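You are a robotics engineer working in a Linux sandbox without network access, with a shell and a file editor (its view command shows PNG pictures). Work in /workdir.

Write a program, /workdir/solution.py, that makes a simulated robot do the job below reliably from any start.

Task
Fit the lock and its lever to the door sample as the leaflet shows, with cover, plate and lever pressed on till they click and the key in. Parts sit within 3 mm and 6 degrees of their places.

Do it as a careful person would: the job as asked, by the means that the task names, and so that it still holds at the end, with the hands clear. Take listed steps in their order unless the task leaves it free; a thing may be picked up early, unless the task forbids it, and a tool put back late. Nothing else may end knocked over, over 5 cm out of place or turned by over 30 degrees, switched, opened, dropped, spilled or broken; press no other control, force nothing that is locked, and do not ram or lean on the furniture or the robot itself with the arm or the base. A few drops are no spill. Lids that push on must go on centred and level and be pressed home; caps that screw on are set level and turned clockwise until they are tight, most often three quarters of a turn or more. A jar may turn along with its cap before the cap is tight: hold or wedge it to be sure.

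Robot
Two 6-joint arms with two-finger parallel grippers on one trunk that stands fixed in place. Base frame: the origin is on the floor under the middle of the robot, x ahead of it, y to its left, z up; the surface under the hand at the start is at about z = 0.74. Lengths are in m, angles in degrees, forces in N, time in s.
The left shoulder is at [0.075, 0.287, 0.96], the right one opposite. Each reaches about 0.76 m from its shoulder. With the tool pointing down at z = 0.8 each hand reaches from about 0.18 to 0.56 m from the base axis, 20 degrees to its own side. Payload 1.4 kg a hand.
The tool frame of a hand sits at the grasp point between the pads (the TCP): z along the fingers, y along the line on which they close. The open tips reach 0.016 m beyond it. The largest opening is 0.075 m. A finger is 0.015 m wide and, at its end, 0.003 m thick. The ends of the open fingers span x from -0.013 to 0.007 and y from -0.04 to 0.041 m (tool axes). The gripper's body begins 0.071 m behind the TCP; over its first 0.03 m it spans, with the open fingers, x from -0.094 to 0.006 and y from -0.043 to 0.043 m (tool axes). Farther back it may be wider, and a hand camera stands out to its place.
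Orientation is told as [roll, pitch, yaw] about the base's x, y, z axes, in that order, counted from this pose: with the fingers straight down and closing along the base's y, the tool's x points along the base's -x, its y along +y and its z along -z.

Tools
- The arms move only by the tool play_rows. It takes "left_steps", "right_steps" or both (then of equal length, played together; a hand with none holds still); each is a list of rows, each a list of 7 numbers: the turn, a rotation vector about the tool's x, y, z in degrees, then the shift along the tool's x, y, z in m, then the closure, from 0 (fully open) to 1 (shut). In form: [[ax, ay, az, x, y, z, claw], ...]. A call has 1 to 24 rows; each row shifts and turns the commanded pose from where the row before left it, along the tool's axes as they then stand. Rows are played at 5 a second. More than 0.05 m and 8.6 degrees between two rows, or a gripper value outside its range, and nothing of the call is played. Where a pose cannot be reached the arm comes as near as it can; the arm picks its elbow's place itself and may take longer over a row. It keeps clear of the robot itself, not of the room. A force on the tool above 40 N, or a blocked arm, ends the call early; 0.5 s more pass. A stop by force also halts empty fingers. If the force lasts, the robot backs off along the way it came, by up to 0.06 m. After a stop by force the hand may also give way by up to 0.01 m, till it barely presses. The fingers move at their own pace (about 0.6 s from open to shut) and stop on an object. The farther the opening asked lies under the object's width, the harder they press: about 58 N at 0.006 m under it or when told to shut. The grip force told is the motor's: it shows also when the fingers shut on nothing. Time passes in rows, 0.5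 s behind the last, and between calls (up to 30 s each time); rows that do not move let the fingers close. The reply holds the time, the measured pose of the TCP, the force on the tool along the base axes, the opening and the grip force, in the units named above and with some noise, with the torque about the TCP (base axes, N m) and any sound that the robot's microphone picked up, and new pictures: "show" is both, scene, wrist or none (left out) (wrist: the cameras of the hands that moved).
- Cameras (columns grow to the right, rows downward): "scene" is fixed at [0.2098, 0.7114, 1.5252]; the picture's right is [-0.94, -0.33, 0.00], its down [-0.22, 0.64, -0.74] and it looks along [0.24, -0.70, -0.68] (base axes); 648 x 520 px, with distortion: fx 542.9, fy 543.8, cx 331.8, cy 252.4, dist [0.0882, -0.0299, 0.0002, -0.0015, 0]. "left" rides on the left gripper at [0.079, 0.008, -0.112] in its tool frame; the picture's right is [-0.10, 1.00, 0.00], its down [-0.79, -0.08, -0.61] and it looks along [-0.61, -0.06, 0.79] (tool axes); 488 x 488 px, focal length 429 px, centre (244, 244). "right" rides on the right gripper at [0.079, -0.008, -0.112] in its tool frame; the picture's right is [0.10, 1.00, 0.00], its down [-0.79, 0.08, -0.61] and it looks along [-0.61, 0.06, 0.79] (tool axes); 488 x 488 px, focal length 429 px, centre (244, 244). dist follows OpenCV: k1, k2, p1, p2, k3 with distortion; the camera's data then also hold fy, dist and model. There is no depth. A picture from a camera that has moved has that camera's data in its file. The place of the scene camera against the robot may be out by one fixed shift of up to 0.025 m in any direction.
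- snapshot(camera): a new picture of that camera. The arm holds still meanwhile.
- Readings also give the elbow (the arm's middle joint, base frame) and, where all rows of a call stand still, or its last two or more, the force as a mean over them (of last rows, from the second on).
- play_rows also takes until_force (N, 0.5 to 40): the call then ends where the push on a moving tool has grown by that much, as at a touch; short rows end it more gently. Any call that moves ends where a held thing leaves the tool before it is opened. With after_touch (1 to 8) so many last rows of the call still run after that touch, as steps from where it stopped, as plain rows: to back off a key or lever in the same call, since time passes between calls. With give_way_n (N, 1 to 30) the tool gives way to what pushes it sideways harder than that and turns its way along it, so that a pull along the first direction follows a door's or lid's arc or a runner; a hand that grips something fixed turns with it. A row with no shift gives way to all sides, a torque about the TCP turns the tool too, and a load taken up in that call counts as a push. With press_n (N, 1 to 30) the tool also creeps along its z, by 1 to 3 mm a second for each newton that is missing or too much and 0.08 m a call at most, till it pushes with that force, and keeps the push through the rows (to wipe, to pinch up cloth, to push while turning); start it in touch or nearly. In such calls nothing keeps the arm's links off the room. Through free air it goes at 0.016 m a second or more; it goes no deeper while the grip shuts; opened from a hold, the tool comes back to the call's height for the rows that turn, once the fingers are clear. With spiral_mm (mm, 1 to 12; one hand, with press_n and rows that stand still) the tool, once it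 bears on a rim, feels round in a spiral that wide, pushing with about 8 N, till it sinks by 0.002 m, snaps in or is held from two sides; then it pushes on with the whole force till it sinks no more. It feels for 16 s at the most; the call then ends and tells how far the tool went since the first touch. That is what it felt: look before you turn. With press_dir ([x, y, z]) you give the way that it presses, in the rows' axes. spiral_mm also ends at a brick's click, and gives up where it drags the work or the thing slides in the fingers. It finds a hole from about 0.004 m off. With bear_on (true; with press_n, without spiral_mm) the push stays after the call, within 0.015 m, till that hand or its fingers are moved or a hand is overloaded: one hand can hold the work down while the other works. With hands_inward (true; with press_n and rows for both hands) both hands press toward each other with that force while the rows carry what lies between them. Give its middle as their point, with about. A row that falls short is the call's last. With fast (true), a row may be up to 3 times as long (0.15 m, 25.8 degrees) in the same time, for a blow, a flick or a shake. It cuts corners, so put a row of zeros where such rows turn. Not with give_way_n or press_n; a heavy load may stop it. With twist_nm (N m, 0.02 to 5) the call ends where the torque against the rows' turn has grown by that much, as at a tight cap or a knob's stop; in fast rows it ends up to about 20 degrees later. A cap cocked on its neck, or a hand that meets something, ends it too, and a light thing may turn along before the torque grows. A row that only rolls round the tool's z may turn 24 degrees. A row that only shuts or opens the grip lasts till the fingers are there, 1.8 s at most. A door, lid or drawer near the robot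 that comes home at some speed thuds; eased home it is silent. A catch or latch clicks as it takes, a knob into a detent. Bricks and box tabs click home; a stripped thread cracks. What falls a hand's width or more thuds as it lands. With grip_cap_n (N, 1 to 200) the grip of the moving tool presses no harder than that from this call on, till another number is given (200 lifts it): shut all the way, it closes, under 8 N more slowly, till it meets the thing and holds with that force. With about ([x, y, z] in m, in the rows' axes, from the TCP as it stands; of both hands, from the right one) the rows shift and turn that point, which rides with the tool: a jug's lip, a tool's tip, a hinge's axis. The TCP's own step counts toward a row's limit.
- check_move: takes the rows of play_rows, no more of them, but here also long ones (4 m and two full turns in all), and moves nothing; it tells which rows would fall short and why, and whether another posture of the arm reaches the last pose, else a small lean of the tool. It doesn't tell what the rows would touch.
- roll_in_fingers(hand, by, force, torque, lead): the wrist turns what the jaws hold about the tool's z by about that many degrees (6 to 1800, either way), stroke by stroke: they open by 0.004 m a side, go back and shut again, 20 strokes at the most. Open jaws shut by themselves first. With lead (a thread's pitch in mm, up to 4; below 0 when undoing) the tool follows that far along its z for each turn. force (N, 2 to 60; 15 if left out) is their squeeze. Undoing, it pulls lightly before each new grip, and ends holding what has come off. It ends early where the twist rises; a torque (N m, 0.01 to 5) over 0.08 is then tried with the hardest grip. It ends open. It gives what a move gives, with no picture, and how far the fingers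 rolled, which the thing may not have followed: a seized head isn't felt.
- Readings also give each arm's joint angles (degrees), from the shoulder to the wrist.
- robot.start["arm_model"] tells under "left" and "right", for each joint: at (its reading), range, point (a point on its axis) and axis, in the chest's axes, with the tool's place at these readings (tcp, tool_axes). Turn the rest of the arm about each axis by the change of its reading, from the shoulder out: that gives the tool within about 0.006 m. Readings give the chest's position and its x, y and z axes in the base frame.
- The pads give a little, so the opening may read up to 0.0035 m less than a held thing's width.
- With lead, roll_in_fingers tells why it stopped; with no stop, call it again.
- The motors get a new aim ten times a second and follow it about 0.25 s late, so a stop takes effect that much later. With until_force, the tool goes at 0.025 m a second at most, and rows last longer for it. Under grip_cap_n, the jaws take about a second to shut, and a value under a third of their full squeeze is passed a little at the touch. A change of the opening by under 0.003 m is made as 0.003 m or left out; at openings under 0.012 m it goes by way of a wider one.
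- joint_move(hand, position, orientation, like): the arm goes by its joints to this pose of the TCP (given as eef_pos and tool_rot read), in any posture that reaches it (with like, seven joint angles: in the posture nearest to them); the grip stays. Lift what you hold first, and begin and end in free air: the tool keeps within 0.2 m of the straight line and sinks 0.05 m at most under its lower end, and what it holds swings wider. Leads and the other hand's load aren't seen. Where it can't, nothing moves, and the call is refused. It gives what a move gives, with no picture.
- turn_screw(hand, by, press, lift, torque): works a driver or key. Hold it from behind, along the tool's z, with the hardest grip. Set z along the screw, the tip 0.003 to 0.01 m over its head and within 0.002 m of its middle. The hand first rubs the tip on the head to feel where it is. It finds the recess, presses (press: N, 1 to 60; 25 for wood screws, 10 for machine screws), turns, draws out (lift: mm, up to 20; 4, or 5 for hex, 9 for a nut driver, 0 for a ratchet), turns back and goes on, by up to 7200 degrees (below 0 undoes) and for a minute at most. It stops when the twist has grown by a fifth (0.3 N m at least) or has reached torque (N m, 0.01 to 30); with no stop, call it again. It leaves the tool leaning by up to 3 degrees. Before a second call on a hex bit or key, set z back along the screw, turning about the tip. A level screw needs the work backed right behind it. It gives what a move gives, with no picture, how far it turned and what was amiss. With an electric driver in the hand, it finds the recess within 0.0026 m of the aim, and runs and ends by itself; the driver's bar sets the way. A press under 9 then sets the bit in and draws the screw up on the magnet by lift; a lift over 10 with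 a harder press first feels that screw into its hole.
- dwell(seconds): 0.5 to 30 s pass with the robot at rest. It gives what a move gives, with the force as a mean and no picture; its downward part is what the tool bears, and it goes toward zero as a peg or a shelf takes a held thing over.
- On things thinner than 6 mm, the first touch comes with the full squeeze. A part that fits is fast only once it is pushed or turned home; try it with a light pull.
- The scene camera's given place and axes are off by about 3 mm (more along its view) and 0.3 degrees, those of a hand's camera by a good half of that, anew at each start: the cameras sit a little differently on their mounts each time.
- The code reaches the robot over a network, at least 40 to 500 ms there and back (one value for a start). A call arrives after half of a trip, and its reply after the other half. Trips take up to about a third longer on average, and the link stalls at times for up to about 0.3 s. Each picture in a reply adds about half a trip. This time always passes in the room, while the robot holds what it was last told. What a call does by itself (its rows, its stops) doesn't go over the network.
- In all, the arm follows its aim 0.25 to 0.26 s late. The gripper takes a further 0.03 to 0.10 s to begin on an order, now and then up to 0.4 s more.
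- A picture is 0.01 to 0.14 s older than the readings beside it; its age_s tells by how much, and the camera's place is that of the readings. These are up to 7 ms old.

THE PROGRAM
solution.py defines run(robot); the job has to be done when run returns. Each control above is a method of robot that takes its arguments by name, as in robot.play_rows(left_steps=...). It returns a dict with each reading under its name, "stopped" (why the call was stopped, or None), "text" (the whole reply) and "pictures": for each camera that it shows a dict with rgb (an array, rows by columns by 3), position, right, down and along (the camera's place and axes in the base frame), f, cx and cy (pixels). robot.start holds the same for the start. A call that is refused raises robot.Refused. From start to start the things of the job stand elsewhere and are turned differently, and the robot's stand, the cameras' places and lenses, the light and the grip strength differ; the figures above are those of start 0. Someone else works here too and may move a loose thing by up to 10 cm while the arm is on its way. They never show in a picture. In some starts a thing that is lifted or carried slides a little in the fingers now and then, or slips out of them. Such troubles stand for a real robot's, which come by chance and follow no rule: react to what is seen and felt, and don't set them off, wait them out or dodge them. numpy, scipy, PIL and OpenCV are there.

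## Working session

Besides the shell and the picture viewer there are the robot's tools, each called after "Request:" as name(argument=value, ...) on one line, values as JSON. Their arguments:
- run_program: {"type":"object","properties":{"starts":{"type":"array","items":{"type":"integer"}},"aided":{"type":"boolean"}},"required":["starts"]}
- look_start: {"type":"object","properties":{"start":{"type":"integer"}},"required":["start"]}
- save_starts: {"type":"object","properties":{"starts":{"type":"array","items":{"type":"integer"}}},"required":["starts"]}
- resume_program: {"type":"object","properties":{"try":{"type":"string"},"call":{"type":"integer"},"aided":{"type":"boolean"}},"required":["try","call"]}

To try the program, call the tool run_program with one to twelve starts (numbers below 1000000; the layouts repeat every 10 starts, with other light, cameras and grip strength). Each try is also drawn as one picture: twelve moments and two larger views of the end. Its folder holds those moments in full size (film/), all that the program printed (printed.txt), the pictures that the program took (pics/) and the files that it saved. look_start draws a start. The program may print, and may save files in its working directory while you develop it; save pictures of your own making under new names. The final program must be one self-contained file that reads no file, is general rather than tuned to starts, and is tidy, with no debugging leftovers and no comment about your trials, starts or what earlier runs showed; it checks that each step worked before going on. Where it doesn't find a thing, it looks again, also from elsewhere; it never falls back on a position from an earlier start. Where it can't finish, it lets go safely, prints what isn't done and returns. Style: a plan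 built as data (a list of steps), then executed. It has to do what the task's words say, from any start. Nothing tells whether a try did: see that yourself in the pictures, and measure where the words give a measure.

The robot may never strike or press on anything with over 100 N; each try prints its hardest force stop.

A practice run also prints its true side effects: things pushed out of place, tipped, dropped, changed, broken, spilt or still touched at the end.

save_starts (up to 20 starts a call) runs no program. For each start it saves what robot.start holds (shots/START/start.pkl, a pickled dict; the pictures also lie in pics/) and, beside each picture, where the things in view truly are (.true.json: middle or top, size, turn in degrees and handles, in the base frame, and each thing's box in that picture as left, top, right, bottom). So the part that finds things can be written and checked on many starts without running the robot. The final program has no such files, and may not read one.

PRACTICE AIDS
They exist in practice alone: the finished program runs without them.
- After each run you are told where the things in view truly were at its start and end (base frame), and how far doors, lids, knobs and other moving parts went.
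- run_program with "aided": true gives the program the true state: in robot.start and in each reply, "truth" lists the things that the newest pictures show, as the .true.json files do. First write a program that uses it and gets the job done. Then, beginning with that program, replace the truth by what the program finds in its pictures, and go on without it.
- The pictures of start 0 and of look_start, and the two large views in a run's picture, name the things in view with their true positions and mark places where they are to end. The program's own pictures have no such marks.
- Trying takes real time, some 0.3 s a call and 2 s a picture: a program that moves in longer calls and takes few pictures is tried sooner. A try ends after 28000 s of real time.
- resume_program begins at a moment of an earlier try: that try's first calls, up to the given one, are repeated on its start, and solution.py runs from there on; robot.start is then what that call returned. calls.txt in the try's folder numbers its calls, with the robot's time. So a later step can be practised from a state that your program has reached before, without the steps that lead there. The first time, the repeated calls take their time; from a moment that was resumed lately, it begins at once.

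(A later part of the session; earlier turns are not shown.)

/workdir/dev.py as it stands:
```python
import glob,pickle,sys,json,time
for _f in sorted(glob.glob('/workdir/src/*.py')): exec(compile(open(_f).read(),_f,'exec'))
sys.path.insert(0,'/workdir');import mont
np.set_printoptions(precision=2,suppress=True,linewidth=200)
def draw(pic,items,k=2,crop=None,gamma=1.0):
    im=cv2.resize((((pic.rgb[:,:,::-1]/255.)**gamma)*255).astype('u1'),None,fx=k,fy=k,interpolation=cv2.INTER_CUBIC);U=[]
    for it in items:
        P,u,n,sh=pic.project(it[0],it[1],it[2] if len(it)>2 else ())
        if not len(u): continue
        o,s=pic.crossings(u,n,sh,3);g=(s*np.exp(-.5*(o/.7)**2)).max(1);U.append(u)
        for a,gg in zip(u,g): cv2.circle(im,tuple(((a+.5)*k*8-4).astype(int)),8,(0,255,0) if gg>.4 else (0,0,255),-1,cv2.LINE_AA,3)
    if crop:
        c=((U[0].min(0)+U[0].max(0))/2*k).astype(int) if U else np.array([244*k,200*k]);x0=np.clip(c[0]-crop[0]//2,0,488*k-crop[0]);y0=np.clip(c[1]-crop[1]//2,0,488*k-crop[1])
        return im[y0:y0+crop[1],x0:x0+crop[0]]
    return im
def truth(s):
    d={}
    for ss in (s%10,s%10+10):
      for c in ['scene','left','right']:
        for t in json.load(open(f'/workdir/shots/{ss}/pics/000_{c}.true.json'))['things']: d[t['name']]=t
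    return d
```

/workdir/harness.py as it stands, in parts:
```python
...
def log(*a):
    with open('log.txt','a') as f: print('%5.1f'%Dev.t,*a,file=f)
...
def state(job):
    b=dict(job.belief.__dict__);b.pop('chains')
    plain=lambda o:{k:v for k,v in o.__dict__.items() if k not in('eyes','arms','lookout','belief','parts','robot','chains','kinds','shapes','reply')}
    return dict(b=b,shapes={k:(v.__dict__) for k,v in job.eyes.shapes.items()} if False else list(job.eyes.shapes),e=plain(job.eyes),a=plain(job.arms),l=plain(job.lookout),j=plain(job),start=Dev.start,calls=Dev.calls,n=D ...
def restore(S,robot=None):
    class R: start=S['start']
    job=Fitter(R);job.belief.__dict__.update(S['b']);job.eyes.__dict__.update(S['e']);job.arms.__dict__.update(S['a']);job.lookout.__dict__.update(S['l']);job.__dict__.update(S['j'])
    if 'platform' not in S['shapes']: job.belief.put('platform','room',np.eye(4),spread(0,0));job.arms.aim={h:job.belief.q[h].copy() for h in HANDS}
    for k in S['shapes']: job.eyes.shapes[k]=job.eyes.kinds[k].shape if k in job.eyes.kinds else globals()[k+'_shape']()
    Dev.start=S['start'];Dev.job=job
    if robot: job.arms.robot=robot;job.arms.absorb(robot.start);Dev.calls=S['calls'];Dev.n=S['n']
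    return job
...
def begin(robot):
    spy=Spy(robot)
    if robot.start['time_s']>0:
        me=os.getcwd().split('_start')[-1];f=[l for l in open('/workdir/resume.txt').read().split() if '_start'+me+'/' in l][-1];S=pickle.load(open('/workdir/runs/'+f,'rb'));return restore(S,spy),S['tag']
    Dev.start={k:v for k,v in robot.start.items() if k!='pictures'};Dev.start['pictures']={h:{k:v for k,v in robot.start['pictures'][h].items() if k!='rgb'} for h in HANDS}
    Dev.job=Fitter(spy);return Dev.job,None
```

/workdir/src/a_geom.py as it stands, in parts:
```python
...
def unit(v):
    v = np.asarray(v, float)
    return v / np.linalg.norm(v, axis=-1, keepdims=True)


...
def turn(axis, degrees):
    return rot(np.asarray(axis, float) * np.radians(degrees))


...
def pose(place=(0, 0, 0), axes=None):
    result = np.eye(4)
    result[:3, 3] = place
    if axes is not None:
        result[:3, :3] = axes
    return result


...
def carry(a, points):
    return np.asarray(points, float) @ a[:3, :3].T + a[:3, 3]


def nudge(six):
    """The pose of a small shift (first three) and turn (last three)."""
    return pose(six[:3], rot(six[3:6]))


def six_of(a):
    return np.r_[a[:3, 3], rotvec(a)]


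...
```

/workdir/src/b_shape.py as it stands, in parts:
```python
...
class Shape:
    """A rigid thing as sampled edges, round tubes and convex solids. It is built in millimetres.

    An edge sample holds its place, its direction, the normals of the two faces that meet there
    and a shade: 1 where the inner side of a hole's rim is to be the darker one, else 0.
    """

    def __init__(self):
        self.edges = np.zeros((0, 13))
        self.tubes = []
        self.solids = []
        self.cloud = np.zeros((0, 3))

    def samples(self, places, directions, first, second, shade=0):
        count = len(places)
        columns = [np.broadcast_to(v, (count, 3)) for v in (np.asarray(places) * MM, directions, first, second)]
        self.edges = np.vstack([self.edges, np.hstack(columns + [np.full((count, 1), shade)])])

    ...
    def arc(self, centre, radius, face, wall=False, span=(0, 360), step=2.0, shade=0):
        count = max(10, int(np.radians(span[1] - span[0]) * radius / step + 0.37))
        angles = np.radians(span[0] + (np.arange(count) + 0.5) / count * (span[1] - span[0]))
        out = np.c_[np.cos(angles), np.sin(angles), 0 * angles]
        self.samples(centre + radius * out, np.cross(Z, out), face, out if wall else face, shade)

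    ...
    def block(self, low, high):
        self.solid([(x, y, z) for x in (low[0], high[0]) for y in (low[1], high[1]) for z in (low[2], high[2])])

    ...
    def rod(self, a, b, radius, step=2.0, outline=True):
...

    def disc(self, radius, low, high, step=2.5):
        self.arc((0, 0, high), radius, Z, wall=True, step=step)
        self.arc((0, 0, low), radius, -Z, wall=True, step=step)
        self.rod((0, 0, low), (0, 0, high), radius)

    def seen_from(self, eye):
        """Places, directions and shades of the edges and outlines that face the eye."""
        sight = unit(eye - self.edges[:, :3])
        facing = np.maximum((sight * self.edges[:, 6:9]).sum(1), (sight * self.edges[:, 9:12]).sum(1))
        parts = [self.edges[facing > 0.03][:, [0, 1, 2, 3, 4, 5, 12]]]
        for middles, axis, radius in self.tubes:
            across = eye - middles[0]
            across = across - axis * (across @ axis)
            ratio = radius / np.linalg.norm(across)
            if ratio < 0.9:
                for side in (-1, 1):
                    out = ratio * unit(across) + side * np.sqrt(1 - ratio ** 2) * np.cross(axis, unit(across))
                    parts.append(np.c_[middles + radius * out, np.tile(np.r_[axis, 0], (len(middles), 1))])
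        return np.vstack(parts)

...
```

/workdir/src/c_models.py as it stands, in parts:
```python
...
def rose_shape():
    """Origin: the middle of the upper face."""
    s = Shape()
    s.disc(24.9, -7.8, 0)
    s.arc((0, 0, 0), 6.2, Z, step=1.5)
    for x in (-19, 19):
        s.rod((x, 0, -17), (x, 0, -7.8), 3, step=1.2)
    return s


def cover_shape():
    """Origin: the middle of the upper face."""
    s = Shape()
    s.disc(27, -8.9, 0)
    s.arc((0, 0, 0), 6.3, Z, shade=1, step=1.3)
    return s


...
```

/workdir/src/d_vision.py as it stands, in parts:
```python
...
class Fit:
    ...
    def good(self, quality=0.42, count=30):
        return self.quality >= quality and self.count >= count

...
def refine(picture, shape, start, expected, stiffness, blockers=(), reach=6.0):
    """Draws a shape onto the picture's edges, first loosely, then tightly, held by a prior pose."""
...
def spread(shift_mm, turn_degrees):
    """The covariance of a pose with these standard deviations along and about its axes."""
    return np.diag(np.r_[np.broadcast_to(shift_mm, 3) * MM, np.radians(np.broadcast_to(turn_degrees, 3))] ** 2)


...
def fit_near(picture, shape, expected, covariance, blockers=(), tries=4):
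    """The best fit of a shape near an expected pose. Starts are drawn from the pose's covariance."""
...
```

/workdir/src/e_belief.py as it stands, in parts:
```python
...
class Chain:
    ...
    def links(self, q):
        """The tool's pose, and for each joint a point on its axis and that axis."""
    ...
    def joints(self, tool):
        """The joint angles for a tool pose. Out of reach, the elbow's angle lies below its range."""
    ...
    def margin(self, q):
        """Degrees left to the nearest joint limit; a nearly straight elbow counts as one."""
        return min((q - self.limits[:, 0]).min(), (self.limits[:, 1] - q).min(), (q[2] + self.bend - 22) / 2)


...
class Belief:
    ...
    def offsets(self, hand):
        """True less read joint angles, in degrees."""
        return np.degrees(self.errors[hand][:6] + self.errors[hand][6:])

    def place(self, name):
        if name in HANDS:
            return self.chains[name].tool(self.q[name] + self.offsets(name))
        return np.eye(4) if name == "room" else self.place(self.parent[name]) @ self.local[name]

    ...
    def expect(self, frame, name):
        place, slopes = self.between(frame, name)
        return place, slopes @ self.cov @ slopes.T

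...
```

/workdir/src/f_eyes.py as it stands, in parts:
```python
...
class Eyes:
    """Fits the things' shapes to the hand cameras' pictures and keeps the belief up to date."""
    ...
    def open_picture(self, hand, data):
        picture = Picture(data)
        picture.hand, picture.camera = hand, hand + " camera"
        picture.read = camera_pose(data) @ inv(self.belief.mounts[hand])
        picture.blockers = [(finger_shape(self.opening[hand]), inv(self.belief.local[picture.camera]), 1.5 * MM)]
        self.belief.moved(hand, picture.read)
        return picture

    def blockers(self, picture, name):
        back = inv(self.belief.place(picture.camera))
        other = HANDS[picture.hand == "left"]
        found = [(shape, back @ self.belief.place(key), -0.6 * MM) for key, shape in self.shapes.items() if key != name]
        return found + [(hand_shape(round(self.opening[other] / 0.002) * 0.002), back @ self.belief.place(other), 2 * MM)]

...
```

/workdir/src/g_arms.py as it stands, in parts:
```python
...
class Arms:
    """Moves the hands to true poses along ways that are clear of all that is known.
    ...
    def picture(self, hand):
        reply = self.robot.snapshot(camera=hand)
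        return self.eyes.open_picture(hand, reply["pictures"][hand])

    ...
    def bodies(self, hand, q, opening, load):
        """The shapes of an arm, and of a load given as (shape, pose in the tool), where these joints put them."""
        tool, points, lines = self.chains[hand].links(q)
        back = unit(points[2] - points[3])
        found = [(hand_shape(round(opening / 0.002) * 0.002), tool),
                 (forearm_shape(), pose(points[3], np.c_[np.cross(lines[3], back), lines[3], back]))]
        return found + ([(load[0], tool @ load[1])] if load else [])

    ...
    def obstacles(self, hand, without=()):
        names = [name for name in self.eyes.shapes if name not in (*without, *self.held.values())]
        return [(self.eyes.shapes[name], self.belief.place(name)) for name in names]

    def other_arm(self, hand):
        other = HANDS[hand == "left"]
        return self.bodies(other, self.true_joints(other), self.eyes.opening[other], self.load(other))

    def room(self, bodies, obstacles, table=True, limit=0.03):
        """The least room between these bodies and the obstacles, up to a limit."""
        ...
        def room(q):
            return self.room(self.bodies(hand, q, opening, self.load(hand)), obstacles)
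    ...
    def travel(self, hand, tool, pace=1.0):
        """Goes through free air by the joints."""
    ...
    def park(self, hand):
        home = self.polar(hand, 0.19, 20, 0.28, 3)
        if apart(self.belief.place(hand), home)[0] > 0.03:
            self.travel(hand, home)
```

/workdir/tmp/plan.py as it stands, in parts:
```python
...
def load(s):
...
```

```bash
cd /workdir; grep -v -e settle -e ' door ' -e ' holder ' runs/025_start29/log.txt | head -70
```

```text
  0.0 PART spindle right 12.928218801057488 [ 5.74  0.   -8.19] 0.008
201.4   pic 23 r spindle 0.76/72 s2 [ 0.7 -0.4  0.1  0.3 -1.2  0.1]
203.9   pic 24 r spindle 0.75/79 s1 [-0.4  0.1  0.1 -0.1  0.3 -0.1]
207.3   pic 25 r spindle 0.76/79 s1 [-0.3 -0.2  0.2  0.1  0.2 -0.3]
209.5 closed 7.0 8.0 57.7
211.8 weight 0.8741707765223635
211.8   pic 26 r spindle 0.86/69 s1 [-0.7  0.2  0.7 -0.1 -0.   0. ]
211.8 in hand [-0.8 -0.   1.1 -0.2 -0.4 -0.1]
216.9   pic 27 r spindle 0.91/69 s0 [-0.4  0.   0.1  0.  -0.1  0.4]
218.8   pic 28 r spindle 0.92/69 s3 [-0.3 -0.   0.1  0.  -0.5 -0.2]
221.8   pic 29 r spindle 0.92/69 s1 [-0.2 -0.   0.1  0.  -0.3 -0.2]
225.4   off [ 2.4  0.6 55.6] [ 0.3 -0.5 -0. ]
226.7   off [-4.6 -1.6 51.1] [-0.3  1.1  0.3]
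228.9   off [-1.3 -0.5 35.2] [-0.2  0.5  0.2]
231.2   off [-1.8 -0.4 16.7] [-0.1  0.5  0.2]
233.6   off [-2.6 -0.1 -0.1] [-0.1  0.6  0.1]
233.6   off [-2.6 -0.1 -0.1] [-0.1  0.6  0.1]
235.2   press 2
235.2   off [-2.5 -0.4 -0.4] [-0.2  0.7  0.1]
236.7   press 3
236.7   off [-2.8 -0.2 -0.5] [-0.3  0.7  0. ]
241.8   pic 30 r spindle 0.77/55 s7 [-0.  -0.9 -0.7  0.2 -0.1  0. ]
241.8   off [ 0.1 -0.6 -0.8] [ 0. -0.  0.]
243.7 CALL 122 dwell {'seconds': 0.5} F [0.3, 0.3, -0.7] 
243.7 CHECKPOINT 122 spindle
243.7 PART rose right 12.354569368689424 [ 4.83  1.29 -8.66] 0.05
249.0   pic 31 r rose 0.80/96 s5 [ 1.5  0.9 -0.9  0.4 -0.6  0.1]
251.1   pic 32 r rose 0.76/122 s2 [ 0.6  0.2 -0.2  0.  -0.2 -0. ]
254.3   pic 33 r rose 0.75/122 s0 [ 0.   0.1 -0.   0.   0.   0. ]
256.4 closed 47.300000000000004 50.0 58.2
258.4 weight 0.48159169341170116
258.4   pic 34 r rose 0.74/110 s1 [-0.6 -0.5  1.  -0.3  0.5 -0.9]
258.4 in hand [ 0.9 -0.2  0.8 -0.4 -0.4 -0.6]
265.2   pic 35 r rose 0.82/111 s2 [-0.4 -0.1  0.3 -0.2  0.1 -0.5]
267.2   pic 36 r rose 0.81/112 s1 [-0.2 -0.   0.1 -0.1  0.  -0.3]
270.1   pic 37 r rose 0.83/112 s1 [-0.2 -0.1  0.1 -0.1  0.   0.1]
273.8   off [-1.1  1.  36.2] [ 0.2 -0.1 -0. ]
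275.1   off [-2.5 -2.2 29.9] [-0.4  0.6 -0.1]
277.5   off [-2.5 -1.5 10.4] [-0.4  0.6 -0. ]
279.4   off [-1.  -0.6  0.3] [ 0.   0.2 -0. ]
279.4   off [-1.  -0.6  0.3] [ 0.   0.2 -0. ]
280.9   press 2
280.9   off [-1.2 -0.2  0. ] [ 0.1  0.1 -0. ]
282.4   press 3
282.4   off [-1.9  0.6 -0.3] [-0.   0.2  0. ]
287.8   pic 38 r rose 0.75/113 s3 [ 0.7  0.1 -0.1  0.3  0.   0. ]
287.8   off [0.3 0.1 0.2] [ 0.2  0.1 -0. ]
289.6 CALL 152 dwell {'seconds': 0.5} F [-1.2, -0.7, -1.3] 
289.6 CHECKPOINT 152 rose
```

```bash
cd /workdir && echo 025_start29/ck_152.pkl >> resume.txt
```

```text
(no output)
```

Request:
resume_program(try="025_start29", call=152)

```text
start 29: the program crashed; ended at 296 s after 2 calls; force stops 0; side effects: none; picture: runs/026_start29/film.png
truly, at the start (base frame, m): mortise lock middle [0.617, 0.296, 0.771], turned -73.0 degrees; lock cylinder middle [0.466, -0.273, 0.774], turned 47.0 degrees; square spindle middle [0.42, -0.342, 0.791], turned -94.0 degrees; handle rose middle [0.489, -0.362, 0.769], turned -94.0 degrees; door key middle [0.411, -0.476, 0.772], turned -94.0 degrees; rose cover middle [0.346, 0.144, 0.745], turned -120.0 degrees; keyhole plate middle [0.362, 0.005, 0.744], turned -51.0 degrees; door lever middle [0.527, -0.485, 0.798], turned -94.0 degrees; fittings holder middle [0.455, -0.419, 0.768], turned -94.0 degrees
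truly, at the end (base frame, m): mortise lock middle [0.509, -0.055, 0.786], turned -90.0 degrees; lock cylinder middle [0.53, -0.106, 0.786], turned -90.0 degrees; square spindle middle [0.53, -0.025, 0.798], turned -90.0 degrees; handle rose middle [0.53, -0.025, 0.806], turned -89.0 degrees; door key middle [0.411, -0.477, 0.772], turned -94.0 degrees; rose cover middle [0.346, 0.144, 0.745], turned -120.0 degrees; keyhole plate middle [0.362, 0.005, 0.744], turned -51.0 degrees; door lever middle [0.527, -0.485, 0.798], turned -94.0 degrees; lock rest middle [0.628, 0.3, 0.752], turned -73.0 degrees; drain grate middle [0.431, 0.485, 0.76], turned -90.0 degrees; grate rest middle [0.431, 0.485, 0.749], turned -90.0 degrees; dip tube middle [0.535, 0.482, 0.761], turned -90.0 degrees; drain frame middle [0.435, 0.615, 0.76], turned -90.0 degrees
Traceback (most recent call last):
  File "solution.py", line 10, in run
    job.take(part,c.hand,c.grip)
    ~~~~~~~~^^^^^^^^^^^^^^^^^^^^
  File "/workdir/src/j_job.py", line 99, in take
    raise Setback("the %s is not where it was" % name)
<run_path>.Setback: the cover is not where it was
```

```bash
cd /workdir; grep -v -e settle -e ' door ' -e ' holder ' runs/026_start29/log.txt | head -90
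```

```text
  0.0 PART cover right 12.73114573702815 [ 2.5   4.33 -8.66] 0.054
295.1   pic 39 r cover 0.38/134/0.33 s33 [-2.   1.5  2.6  1.2 -0.1 -0.4]
```

View /workdir/runs/026_start29/dbg/039.jpg

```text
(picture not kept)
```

```bash
cd /workdir && cat > tmp/raw.py <<'E'
exec(open('/workdir/dev.py').read());exec(open('/workdir/harness.py').read())
Eyes.open_picture=_open
def note(*w): pass
def raw(run,n):
    hand,data,S=pickle.load(open(glob.glob(f'/workdir/runs/{run}*/raw/{n:03d}.pkl')[0],'rb'));job=restore(S)
    return job,job.eyes.open_picture(hand,data)
def zoom(pic,c,w,h,k,gamma=.8):
    im=((pic.rgb[:,:,::-1]/255.)**gamma*255).astype('u1');x0=int(np.clip(c[0]-w//2,0,488-w));y0=int(np.clip(c[1]-h//2,0,488-h))
    return cv2.resize(im[y0:y0+h,x0:x0+w],None,fx=k,fy=k,interpolation=cv2.INTER_CUBIC)
E
python - <<'E'
exec(open('/workdir/tmp/raw.py').read())
job,p=raw('026',39)
cv2.imwrite('tmp/a.png',zoom(p,(261,104),170,135,5))
E
```

```text
(no output)
```

View /workdir/tmp/a.png

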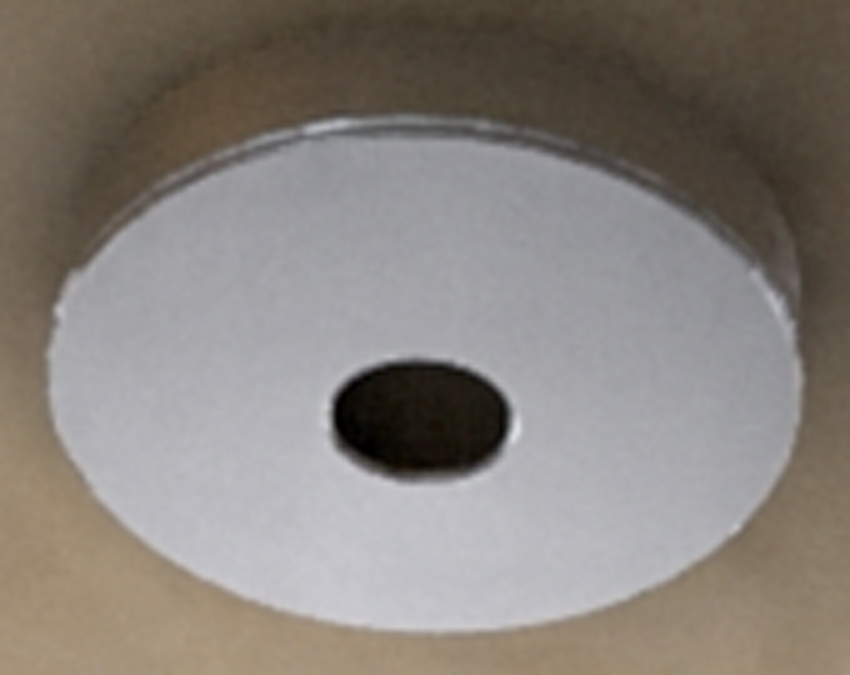

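```bash
cd /workdir && python - <<'E'
p='/workdir/src/b_shape.py';s=open(p).read()
s=s.replace('''    An edge sample holds its place, its direction, the normals of the two faces that meet there
    and a shade: 1 where the inner side of a hole's rim is to be the darker one, else 0.
''','''    An edge sample holds its place, its direction, the normals of the two faces that meet there,
    a shade (1 where the inner side of a hole's rim is to be the darker one) and its rounding.
''')
s=s.replace("np.zeros((0, 13))","np.zeros((0, 14))").replace("        self.tubes = []\n","        self.rounding = 0.0\n        self.tubes = []\n")
s=s.replace("np.hstack(columns + [np.full((count, 1), shade)])])","np.hstack(columns + [np.tile((shade, self.rounding * MM), (count, 1))])])")
old=s[s.index("        sight = unit(eye - self.edges[:, :3])"):s.index("        for middles, axis, radius in self.tubes:")]
new='''        places, directions, first, second = self.edges[:, :12].reshape(-1, 4, 3).transpose(1, 0, 2)
        sight = unit(eye - places)
        a, b = (sight * first).sum(1)[:, None], (sight * second).sum(1)[:, None]
        normals = np.where(a * b < 0, np.abs(b) * first + np.abs(a) * second, first + 0.35 * second)
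        sharp = (first * second).sum(1, keepdims=True) > 0.5
        places = places + np.where(sharp, 0, self.edges[:, 13:] * (unit(normals) - first - second))
        parts = [np.c_[places, directions, self.edges[:, 12]][np.maximum(a, b)[:, 0] > 0.03]]
'''
s=s.replace(old,new)
old=s[s.index("    def disc("):s.index("    def seen_from")]
new='''    def disc(self, radius, height, rounding=0.0, step=2.5):
        """A disc that hangs below the origin, with a rounded upper edge."""
        self.rounding = rounding
        self.arc((0, 0, 0), radius, Z, wall=True, step=step)
        self.rounding = 0.0
        self.arc((0, 0, -height), radius, -Z, wall=True, step=step)
        self.rod((0, 0, -height), (0, 0, -rounding), radius)

'''
s=s.replace(old,new)
open(p,'w').write(s)
p='/workdir/src/c_models.py';s=open(p).read()
s=s.replace("s.disc(24.9, -7.8, 0)","s.disc(24.9, 7.8)").replace("s.disc(27, -8.9, 0)","s.disc(27, 8.9, 1.0)")
open(p,'w').write(s)
E
python - <<'E'
exec(open('/workdir/tmp/raw.py').read())
job,p=raw('026',39);B=job.belief
ex,cov=B.expect(p.camera,'cover');print(np.sqrt(np.diag(cov))*np.r_[[1e3]*3,[57.3]*3])
for rho in (0,.6,.8,1,1.2,1.5):
    s=Shape();s.disc(27,8.9,rho);s.arc((0,0,0),6.3,Z,shade=1,step=1.3)
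    f=fit_near(p,s,ex,spread(4,(1.5,1.5,.1)),tries=8);print(rho,f,six_of(inv(ex)@f.place)*np.r_[[1e3]*3,[57.3]*3])
    if rho==1: cv2.imwrite('tmp/a.png',draw(p,[(s,f.place)],5,(850,675),.8))
print(B.offsets('right'),B.q['right'],np.degrees(np.sqrt(np.diag(B.cov)[B.slot['right']])))
E
```

```text
[1.26 1.39 1.2  0.26 0.24 2.58]
0 0.66/134/0.48 [-3.24 -0.8   4.56  0.64  0.43  0.  ]
0.6 0.68/134/0.58 [-3.29 -1.02  4.78  1.34  0.24  0.  ]
0.8 0.68/134/0.61 [-3.33 -1.13  4.87  1.56  0.16 -0.  ]
1 0.67/134/0.67 [-3.37 -1.23  4.94  1.78  0.04 -0.  ]
1.2 0.66/134/0.68 [-3.46 -1.4   5.1   1.95 -0.06 -0.  ]
1.5 0.63/134/0.76 [-3.81 -2.26  5.79  2.01  0.01 -0.  ]
[ 0.68  0.15  1.37  0.43 -1.23  4.51] [-56.93  47.1   82.63  18.38  92.87  -2.29] [0.14 0.2  0.35 0.3  0.2  0.23 0.08 0.08 0.1  0.15 0.15 0.15]
```

```bash
cd /workdir && cp resume.txt resume_full.txt && head -10 resume_full.txt > resume.txt && cp solution.py tmp/sol_parts.py && cat > solution.py <<'E'
exec(open('/workdir/dev.py').read());exec(open('/workdir/harness.py').read())
def run(robot):
  job,tag=begin(robot);A=job.arms;B=job.belief;E=job.eyes;rng=np.random.default_rng(1);out=[]
  lf=Shape();lf.block((690,-330,740),(900,100,1030));E.add('platform2',lf,'room',np.eye(4),spread(0,0))
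  try:
   for h in HANDS:
    n=0;A.park(HANDS[h=='left'])
    for _ in range(100000):
      if n>=32: break
      tgt=carry(B.place('door'),(0,-.03,0));far=rng.uniform(.2,.42)
      sight=turn(Z,rng.uniform(-120,120))@turn(Y,rng.uniform(18,88))
      axes=sight@np.c_[Y,Z,X]@turn(X,-13)@turn(Z,rng.choice([0,0,0,-90,90,180])+rng.normal()*15)
      axes=sight@np.c_[Y,Z,X]@turn(Z,rng.choice([0,0,0,-90,90,180])+rng.normal()*15)
      if rng.random()<.5: axes=axes@turn(Z,180)
      axes=axes@turn(X,-13)
      tool=pose(tgt-far*sight[:,0],axes)@inv(B.local[h+' camera'])
      if A.margin(h,tool)<7: continue
      q=A.chains[h].joints(tool)
      if A.room(A.bodies(h,q,.075,None),A.obstacles(h)+A.other_arm(h),limit=.04)<.04: continue
      try: A.travel(h,tool)
      except Setback as e: log(e);continue
      n+=1
      p=A.picture(h);ex,cov=B.expect(p.camera,'door')
      f=fit_near(p,E.shapes['door'],ex,2*cov+spread(4,.8),E.blockers(p,'door'),tries=8)
      if f.good(.5,80): f=refine(p,E.shapes['door'],f.place,f.place,np.linalg.inv(spread(20,5)),E.blockers(p,'door'),3.)
      log(h,B.q[h].round(),f,six_of(inv(ex)@f.place))
      out.append(dict(h=h,q=B.q[h].copy(),place=f.place,info=f.information,qual=f.quality,n=f.count,trail=A.trail[h].copy(),aim=A.aim[h].copy()))
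  finally:
    pickle.dump((state(job),out),open('cal.pkl','wb'))
E
python - <<'E'
p='/workdir/harness.py';s=open(p).read()
if 'platform2' not in s: s=s.replace("    for k in S['shapes']: job","    for k in [k for k in S['shapes'] if k!='platform2']: job")
open(p,'w').write(s)
E
```

```text
(no output)
```

Request:
resume_program(try="009_start29", call=17)

```text
start 29: the program ran to its end; ended at 507 s after 165 calls; force stops 0; side effects: none; picture: runs/027_start29/film.png
truly, at the start (base frame, m): mortise lock middle [0.617, 0.296, 0.771], turned -73.0 degrees; lock cylinder middle [0.466, -0.273, 0.774], turned 47.0 degrees; square spindle middle [0.42, -0.342, 0.791], turned -94.0 degrees; handle rose middle [0.489, -0.362, 0.769], turned -94.0 degrees; door key middle [0.411, -0.476, 0.772], turned -94.0 degrees; rose cover middle [0.346, 0.144, 0.745], turned -120.0 degrees; keyhole plate middle [0.362, 0.005, 0.744], turned -51.0 degrees; door lever middle [0.527, -0.485, 0.798], turned -94.0 degrees; fittings holder middle [0.455, -0.419, 0.768], turned -94.0 degrees
truly, at the end (base frame, m): mortise lock middle [0.617, 0.296, 0.771], turned -73.0 degrees; lock cylinder middle [0.466, -0.273, 0.774], turned 47.0 degrees; square spindle middle [0.42, -0.342, 0.791], turned -94.0 degrees; handle rose middle [0.489, -0.362, 0.769], turned -94.0 degrees; door key middle [0.411, -0.476, 0.772], turned -94.0 degrees; rose cover middle [0.346, 0.144, 0.745], turned -120.0 degrees; keyhole plate middle [0.362, 0.005, 0.744], turned -51.0 degrees; door lever middle [0.527, -0.485, 0.798], turned -94.0 degrees; door lock leaflet middle [0.776, -0.123, 0.873], turned -107.0 degrees; fittings holder middle [0.455, -0.419, 0.768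], turned -94.0 degrees; drain frame middle [0.435, 0.615, 0.76], turned -90.0 degrees; lock rest middle [0.626, 0.299, 0.752], turned -73.0 degrees
```

Request:
resume_program(try="009_start27", call=23)

```text
start 27: the program ran to its end; ended at 527 s after 166 calls; force stops 0; side effects: none; picture: runs/028_start27/film.png
truly, at the start (base frame, m): mortise lock middle [0.597, 0.229, 0.771], turned -115.0 degrees; lock cylinder middle [0.348, -0.343, 0.774], turned -41.0 degrees; square spindle middle [0.46, -0.303, 0.791], turned -93.0 degrees; handle rose middle [0.529, -0.321, 0.769], turned -93.0 degrees; door key middle [0.453, -0.438, 0.772], turned -93.0 degrees; rose cover middle [0.411, -0.081, 0.745], turned 86.0 degrees; keyhole plate middle [0.449, 0.173, 0.744], turned -23.0 degrees; door lever middle [0.57, -0.443, 0.798], turned -93.0 degrees; fittings holder middle [0.496, -0.38, 0.768], turned -93.0 degrees; lock rest middle [0.605, 0.226, 0.752], turned -115.0 degrees; drain grate middle [0.431, 0.435, 0.76], turned -90.0 degrees
truly, at the end (base frame, m): mortise lock middle [0.597, 0.229, 0.771], turned -115.0 degrees; lock cylinder middle [0.348, -0.343, 0.774], turned -41.0 degrees; square spindle middle [0.46, -0.303, 0.791], turned -93.0 degrees; handle rose middle [0.529, -0.321, 0.769], turned -93.0 degrees; door key middle [0.453, -0.438, 0.772], turned -93.0 degrees; rose cover middle [0.411, -0.081, 0.745], turned 86.0 degrees; keyhole plate middle [0.449, 0.173, 0.744], turned -23.0 degrees; door lever middle [0.57, -0.443, 0.798], turned -93.0 degrees; fittings holder middle [0.496, -0.38, 0.768], turned -93.0 degrees; drain grate middle [0.431, 0.435, 0.76], turned -90.0 degrees; grate rest middle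 [0.431, 0.435, 0.749], turned -90.0 degrees; door lock leaflet middle [0.775, -0.213, 0.873], turned -96.0 degrees; drain frame middle [0.435, 0.565, 0.76], turned -90.0 degrees; dip tube middle [0.535, 0.432, 0.761], turned -90.0 degrees; trap cup middle [0.542, 0.515, 0.772], turned -90.0 degrees
```

```bash
cd /workdir && cat > tmp/cal.py <<'E'
exec(open('/workdir/tmp/raw.py').read())
D=[]
for r in ('027','028'):
    S,out=pickle.load(open(glob.glob(f'runs/{r}*/cal.pkl')[0],'rb'));job=restore(S)
    good=[o for o in out if o['qual']>.55 and o['n']>110];D.append((job,good));print(r,len(out),len(good))
# gravity torque shapes: point masses at elbow, wrist pitch, wrist, hand
def torques(ch,q):
    tool,P,L=ch.links(q)
    ms=[(1,(P[1]+P[2])/2,2),(.9,(P[2]+P[3])/2,3),(.5,(P[3]+P[4])/2,4),(.9,carry(tool,(-.03,0,-.1)),6)]
    t=np.zeros(6)
    for m,c,k in ms: t[:k]+=np.cross(L[:k],c-P[:k])@(-9.81*m*Z)
    return t
def fit(job,good,model,show=False):
    B=job.belief;n=dict(off=6,flex=6,len=3,base=6,tip=0,gain=6,back=6,ecc=12)
    def unpack(x):
        d={};i=6
        for h in HANDS:
            d[h]={'mount':x[i:i+6]};i+=6
            for k in model: d[h][k]=x[i:i+n[k]];i+=n[k]
        return d,i
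    sig=dict(mount=np.r_[[2e-3]*3,[.004]*3],off=[.04]*6,flex=[.01]*6,len=[2e-3]*3,base=np.r_[[2e-3]*3,[.005]*3],gain=[.02]*6,back=[.005]*6,ecc=[.01]*12)
    N=unpack(np.zeros(200))[1]
    def res(x,raw=False):
        d,_=unpack(x);door=B.place('door')@nudge(x[:6]);R=[];E=[]
        for o in good:
            h=o['h'];p=d[h];ch=B.chains[h];q=o['q']+np.degrees(p['off'])
            if 'flex' in p: q=q+np.degrees(p['flex']*torques(ch,q))
            if 'gain' in p: q=q+p['gain']*(o['q']-[0,40,80,30,90,0])
            if 'ecc' in p: q=q+np.degrees(p['ecc'][:6]*np.sin(np.radians(o['q']))+p['ecc'][6:]*np.cos(np.radians(o['q'])))
            if 'back' in p: q=q+np.degrees(p['back']*o['trail']/Arms.TRAIL)
            L=ch.lengths.copy()
            if 'len' in p: ch.lengths=L+p['len']
            T=ch.tool(q);ch.lengths=L
            if 'base' in p: T=pose(ch.base)@nudge(p['base'])@pose(-ch.base)@T
            cam=T@B.mounts[h]@nudge(p['mount']);e=six_of(inv(o['place'])@inv(cam)@door)
            W=np.linalg.inv(np.linalg.inv(o['info']+np.linalg.inv(spread(20,5)))+spread(.5,.1))
            R.append(np.linalg.cholesky(W).T@e);E.append(e)
        if raw: return np.array(R),np.array(E)
        return np.r_[np.concatenate(R),np.concatenate([d[h][k]/sig[k] for h in HANDS for k in d[h]]),x[3:5]/.001]
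    r=least_squares(res,np.zeros(N),loss='soft_l1',f_scale=2,x_scale=.003,max_nfev=12);R,E=res(r.x,True)
    print(model,'chi %.2f'%np.sqrt((R**2).mean()),'med|e|',np.median(abs(E),0)*1.48*np.r_[[1e3]*3,[57.3]*3])
    if show:
        d,_=unpack(r.x)
        for h in HANDS: print('  ',h,{k:np.round(v*(57.3 if k in('off','flex','back','ecc') else 1e3),2) for k,v in d[h].items() if k not in('mount',)})
if __name__=='__main__':
  job,good=D[int(sys.argv[1])]
  for m in (['off'],['off','flex'],['off','gain'],['off','len','base'],['off','flex','back'],['off','flex','gain'],['off','flex','len','base'],['off','flex','ecc']): fit(job,good,m,m in(['off','flex'],['off','flex','back'],['off','flex','gain']))
E
(python tmp/cal.py 0 > tmp/p1.txt &  python tmp/cal.py 1 > tmp/p2.txt; wait); cat tmp/p1.txt tmp/p2.txt
```

```text
027 64 64
028 64 64
['off'] chi 1.16 med|e| [0.65 0.79 0.41 0.17 0.16 0.15]
['off', 'flex'] chi 1.07 med|e| [0.42 0.72 0.48 0.15 0.13 0.14]
   left {'off': array([ 0.94,  0.36,  0.01, -1.14, -0.4 ,  0.47]), 'flex': array([-0.  ,  0.05, -0.  ,  0.33,  0.5 ,  0.18])}
   right {'off': array([ 0.51,  0.73,  0.55,  0.92, -1.35,  3.32]), 'flex': array([ 0.  ,  0.02, -0.05,  0.43,  0.44,  0.13])}
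['off', 'gain'] chi 1.07 med|e| [0.48 0.81 0.43 0.12 0.14 0.11]
['off', 'len', 'base'] chi 1.48 med|e| [0.51 0.69 0.56 0.22 0.14 0.2 ]
['off', 'flex', 'back'] chi 0.88 med|e| [0.43 0.45 0.34 0.13 0.14 0.13]
   left {'off': array([ 0.93,  0.65, -0.39, -1.13, -0.43,  0.47]), 'flex': array([-0.  ,  0.05,  0.03,  0.34,  0.5 , -0.  ]), 'back': array([-0.13, -0.02,  0.  ,  0.  , -0.06,  0.01])}
   right {'off': array([ 0.49,  0.98,  0.12,  1.02, -1.34,  3.31]), 'flex': array([ 0.  ,  0.02, -0.01,  0.33,  0.44, -0.08]), 'back': array([-0.08, -0.01,  0.01, -0.02, -0.04, -0.04])}
['off', 'flex', 'gain'] chi 1.01 med|e| [0.4  0.74 0.42 0.14 0.14 0.12]
   left {'off': array([ 1.27, -0.41, -0.39, -0.95, -0.43,  0.5 ]), 'flex': array([-0.  ,  0.19, -0.06,  0.31,  0.31,  0.18]), 'gain': array([ -6.52, -17.21,   0.94,  -0.43,  -3.17,   0.57])}
   right {'off': array([ 0.67,  1.33,  0.49,  0.82, -1.31,  5.25]), 'flex': array([ 0.  , -0.04,  0.  ,  0.44, -0.1 ,  0.02]), 'gain': array([ 0.03,  7.84, -0.19,  0.64, -5.45, -0.92])}
['off', 'flex', 'len', 'base'] chi 2.45 med|e| [0.49 0.7  0.59 0.39 0.14 0.2 ]
['off', 'flex', 'ecc'] chi 1.01 med|e| [0.44 0.64 0.43 0.12 0.12 0.12]
027 64 64
028 64 64
['off'] chi 1.39 med|e| [0.7  0.74 0.58 0.17 0.2  0.2 ]
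['off', 'flex'] chi 1.23 med|e| [0.6  0.7  0.43 0.12 0.15 0.17]
   left {'off': array([-0.96, -0.72,  0.68,  3.94,  0.01, -0.58]), 'flex': array([ 0.  ,  0.07, -0.02,  0.  ,  0.57,  0.62])}
   right {'off': array([-0.46, -0.94,  0.32,  1.27,  1.49, -0.13]), 'flex': array([-0.  ,  0.09,  0.  ,  0.44,  0.27,  0.64])}
['off', 'gain'] chi 1.24 med|e| [0.67 0.63 0.42 0.11 0.15 0.13]
['off', 'len', 'base'] chi 1.32 med|e| [0.78 0.73 0.42 0.14 0.16 0.15]
['off', 'flex', 'back'] chi 0.99 med|e| [0.34 0.43 0.37 0.13 0.18 0.1 ]
   left {'off': array([-0.94, -0.27,  0.3 ,  4.12,  0.03, -0.64]), 'flex': array([-0.  ,  0.06, -0.06,  0.05,  0.46,  0.13]), 'back': array([-0.12, -0.03, -0.  ,  0.  , -0.03,  0.  ])}
   right {'off': array([-0.34, -0.72, -0.24,  1.37,  1.5 , -0.05]), 'flex': array([-0.  ,  0.08,  0.06,  0.36,  0.12, -0.08]), 'back': array([-0.13, -0.04, -0.01, -0.01, -0.06, -0.03])}
['off', 'flex', 'gain'] chi 1.19 med|e| [0.56 0.7  0.43 0.13 0.16 0.14]
   left {'off': array([-0.73, -0.29,  0.49,  3.81, -0.  , -0.56]), 'flex': array([-0.  ,  0.04, -0.02,  0.22,  0.85,  0.35]), 'gain': array([-4.37, -0.77, -2.33,  0.98,  2.06,  0.29])}
   right {'off': array([-0.51, -0.8 ,  0.59,  1.2 ,  1.49, -0.14]), 'flex': array([ 0.  ,  0.07, -0.01,  0.42,  0.48,  0.3 ]), 'gain': array([-3.39, -5.05, -7.21, -4.66,  2.18,  0.1 ])}
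['off', 'flex', 'len', 'base'] chi 1.20 med|e| [0.57 0.67 0.41 0.11 0.12 0.14]
['off', 'flex', 'ecc'] chi 1.22 med|e| [0.52 0.64 0.41 0.12 0.17 0.13]
```

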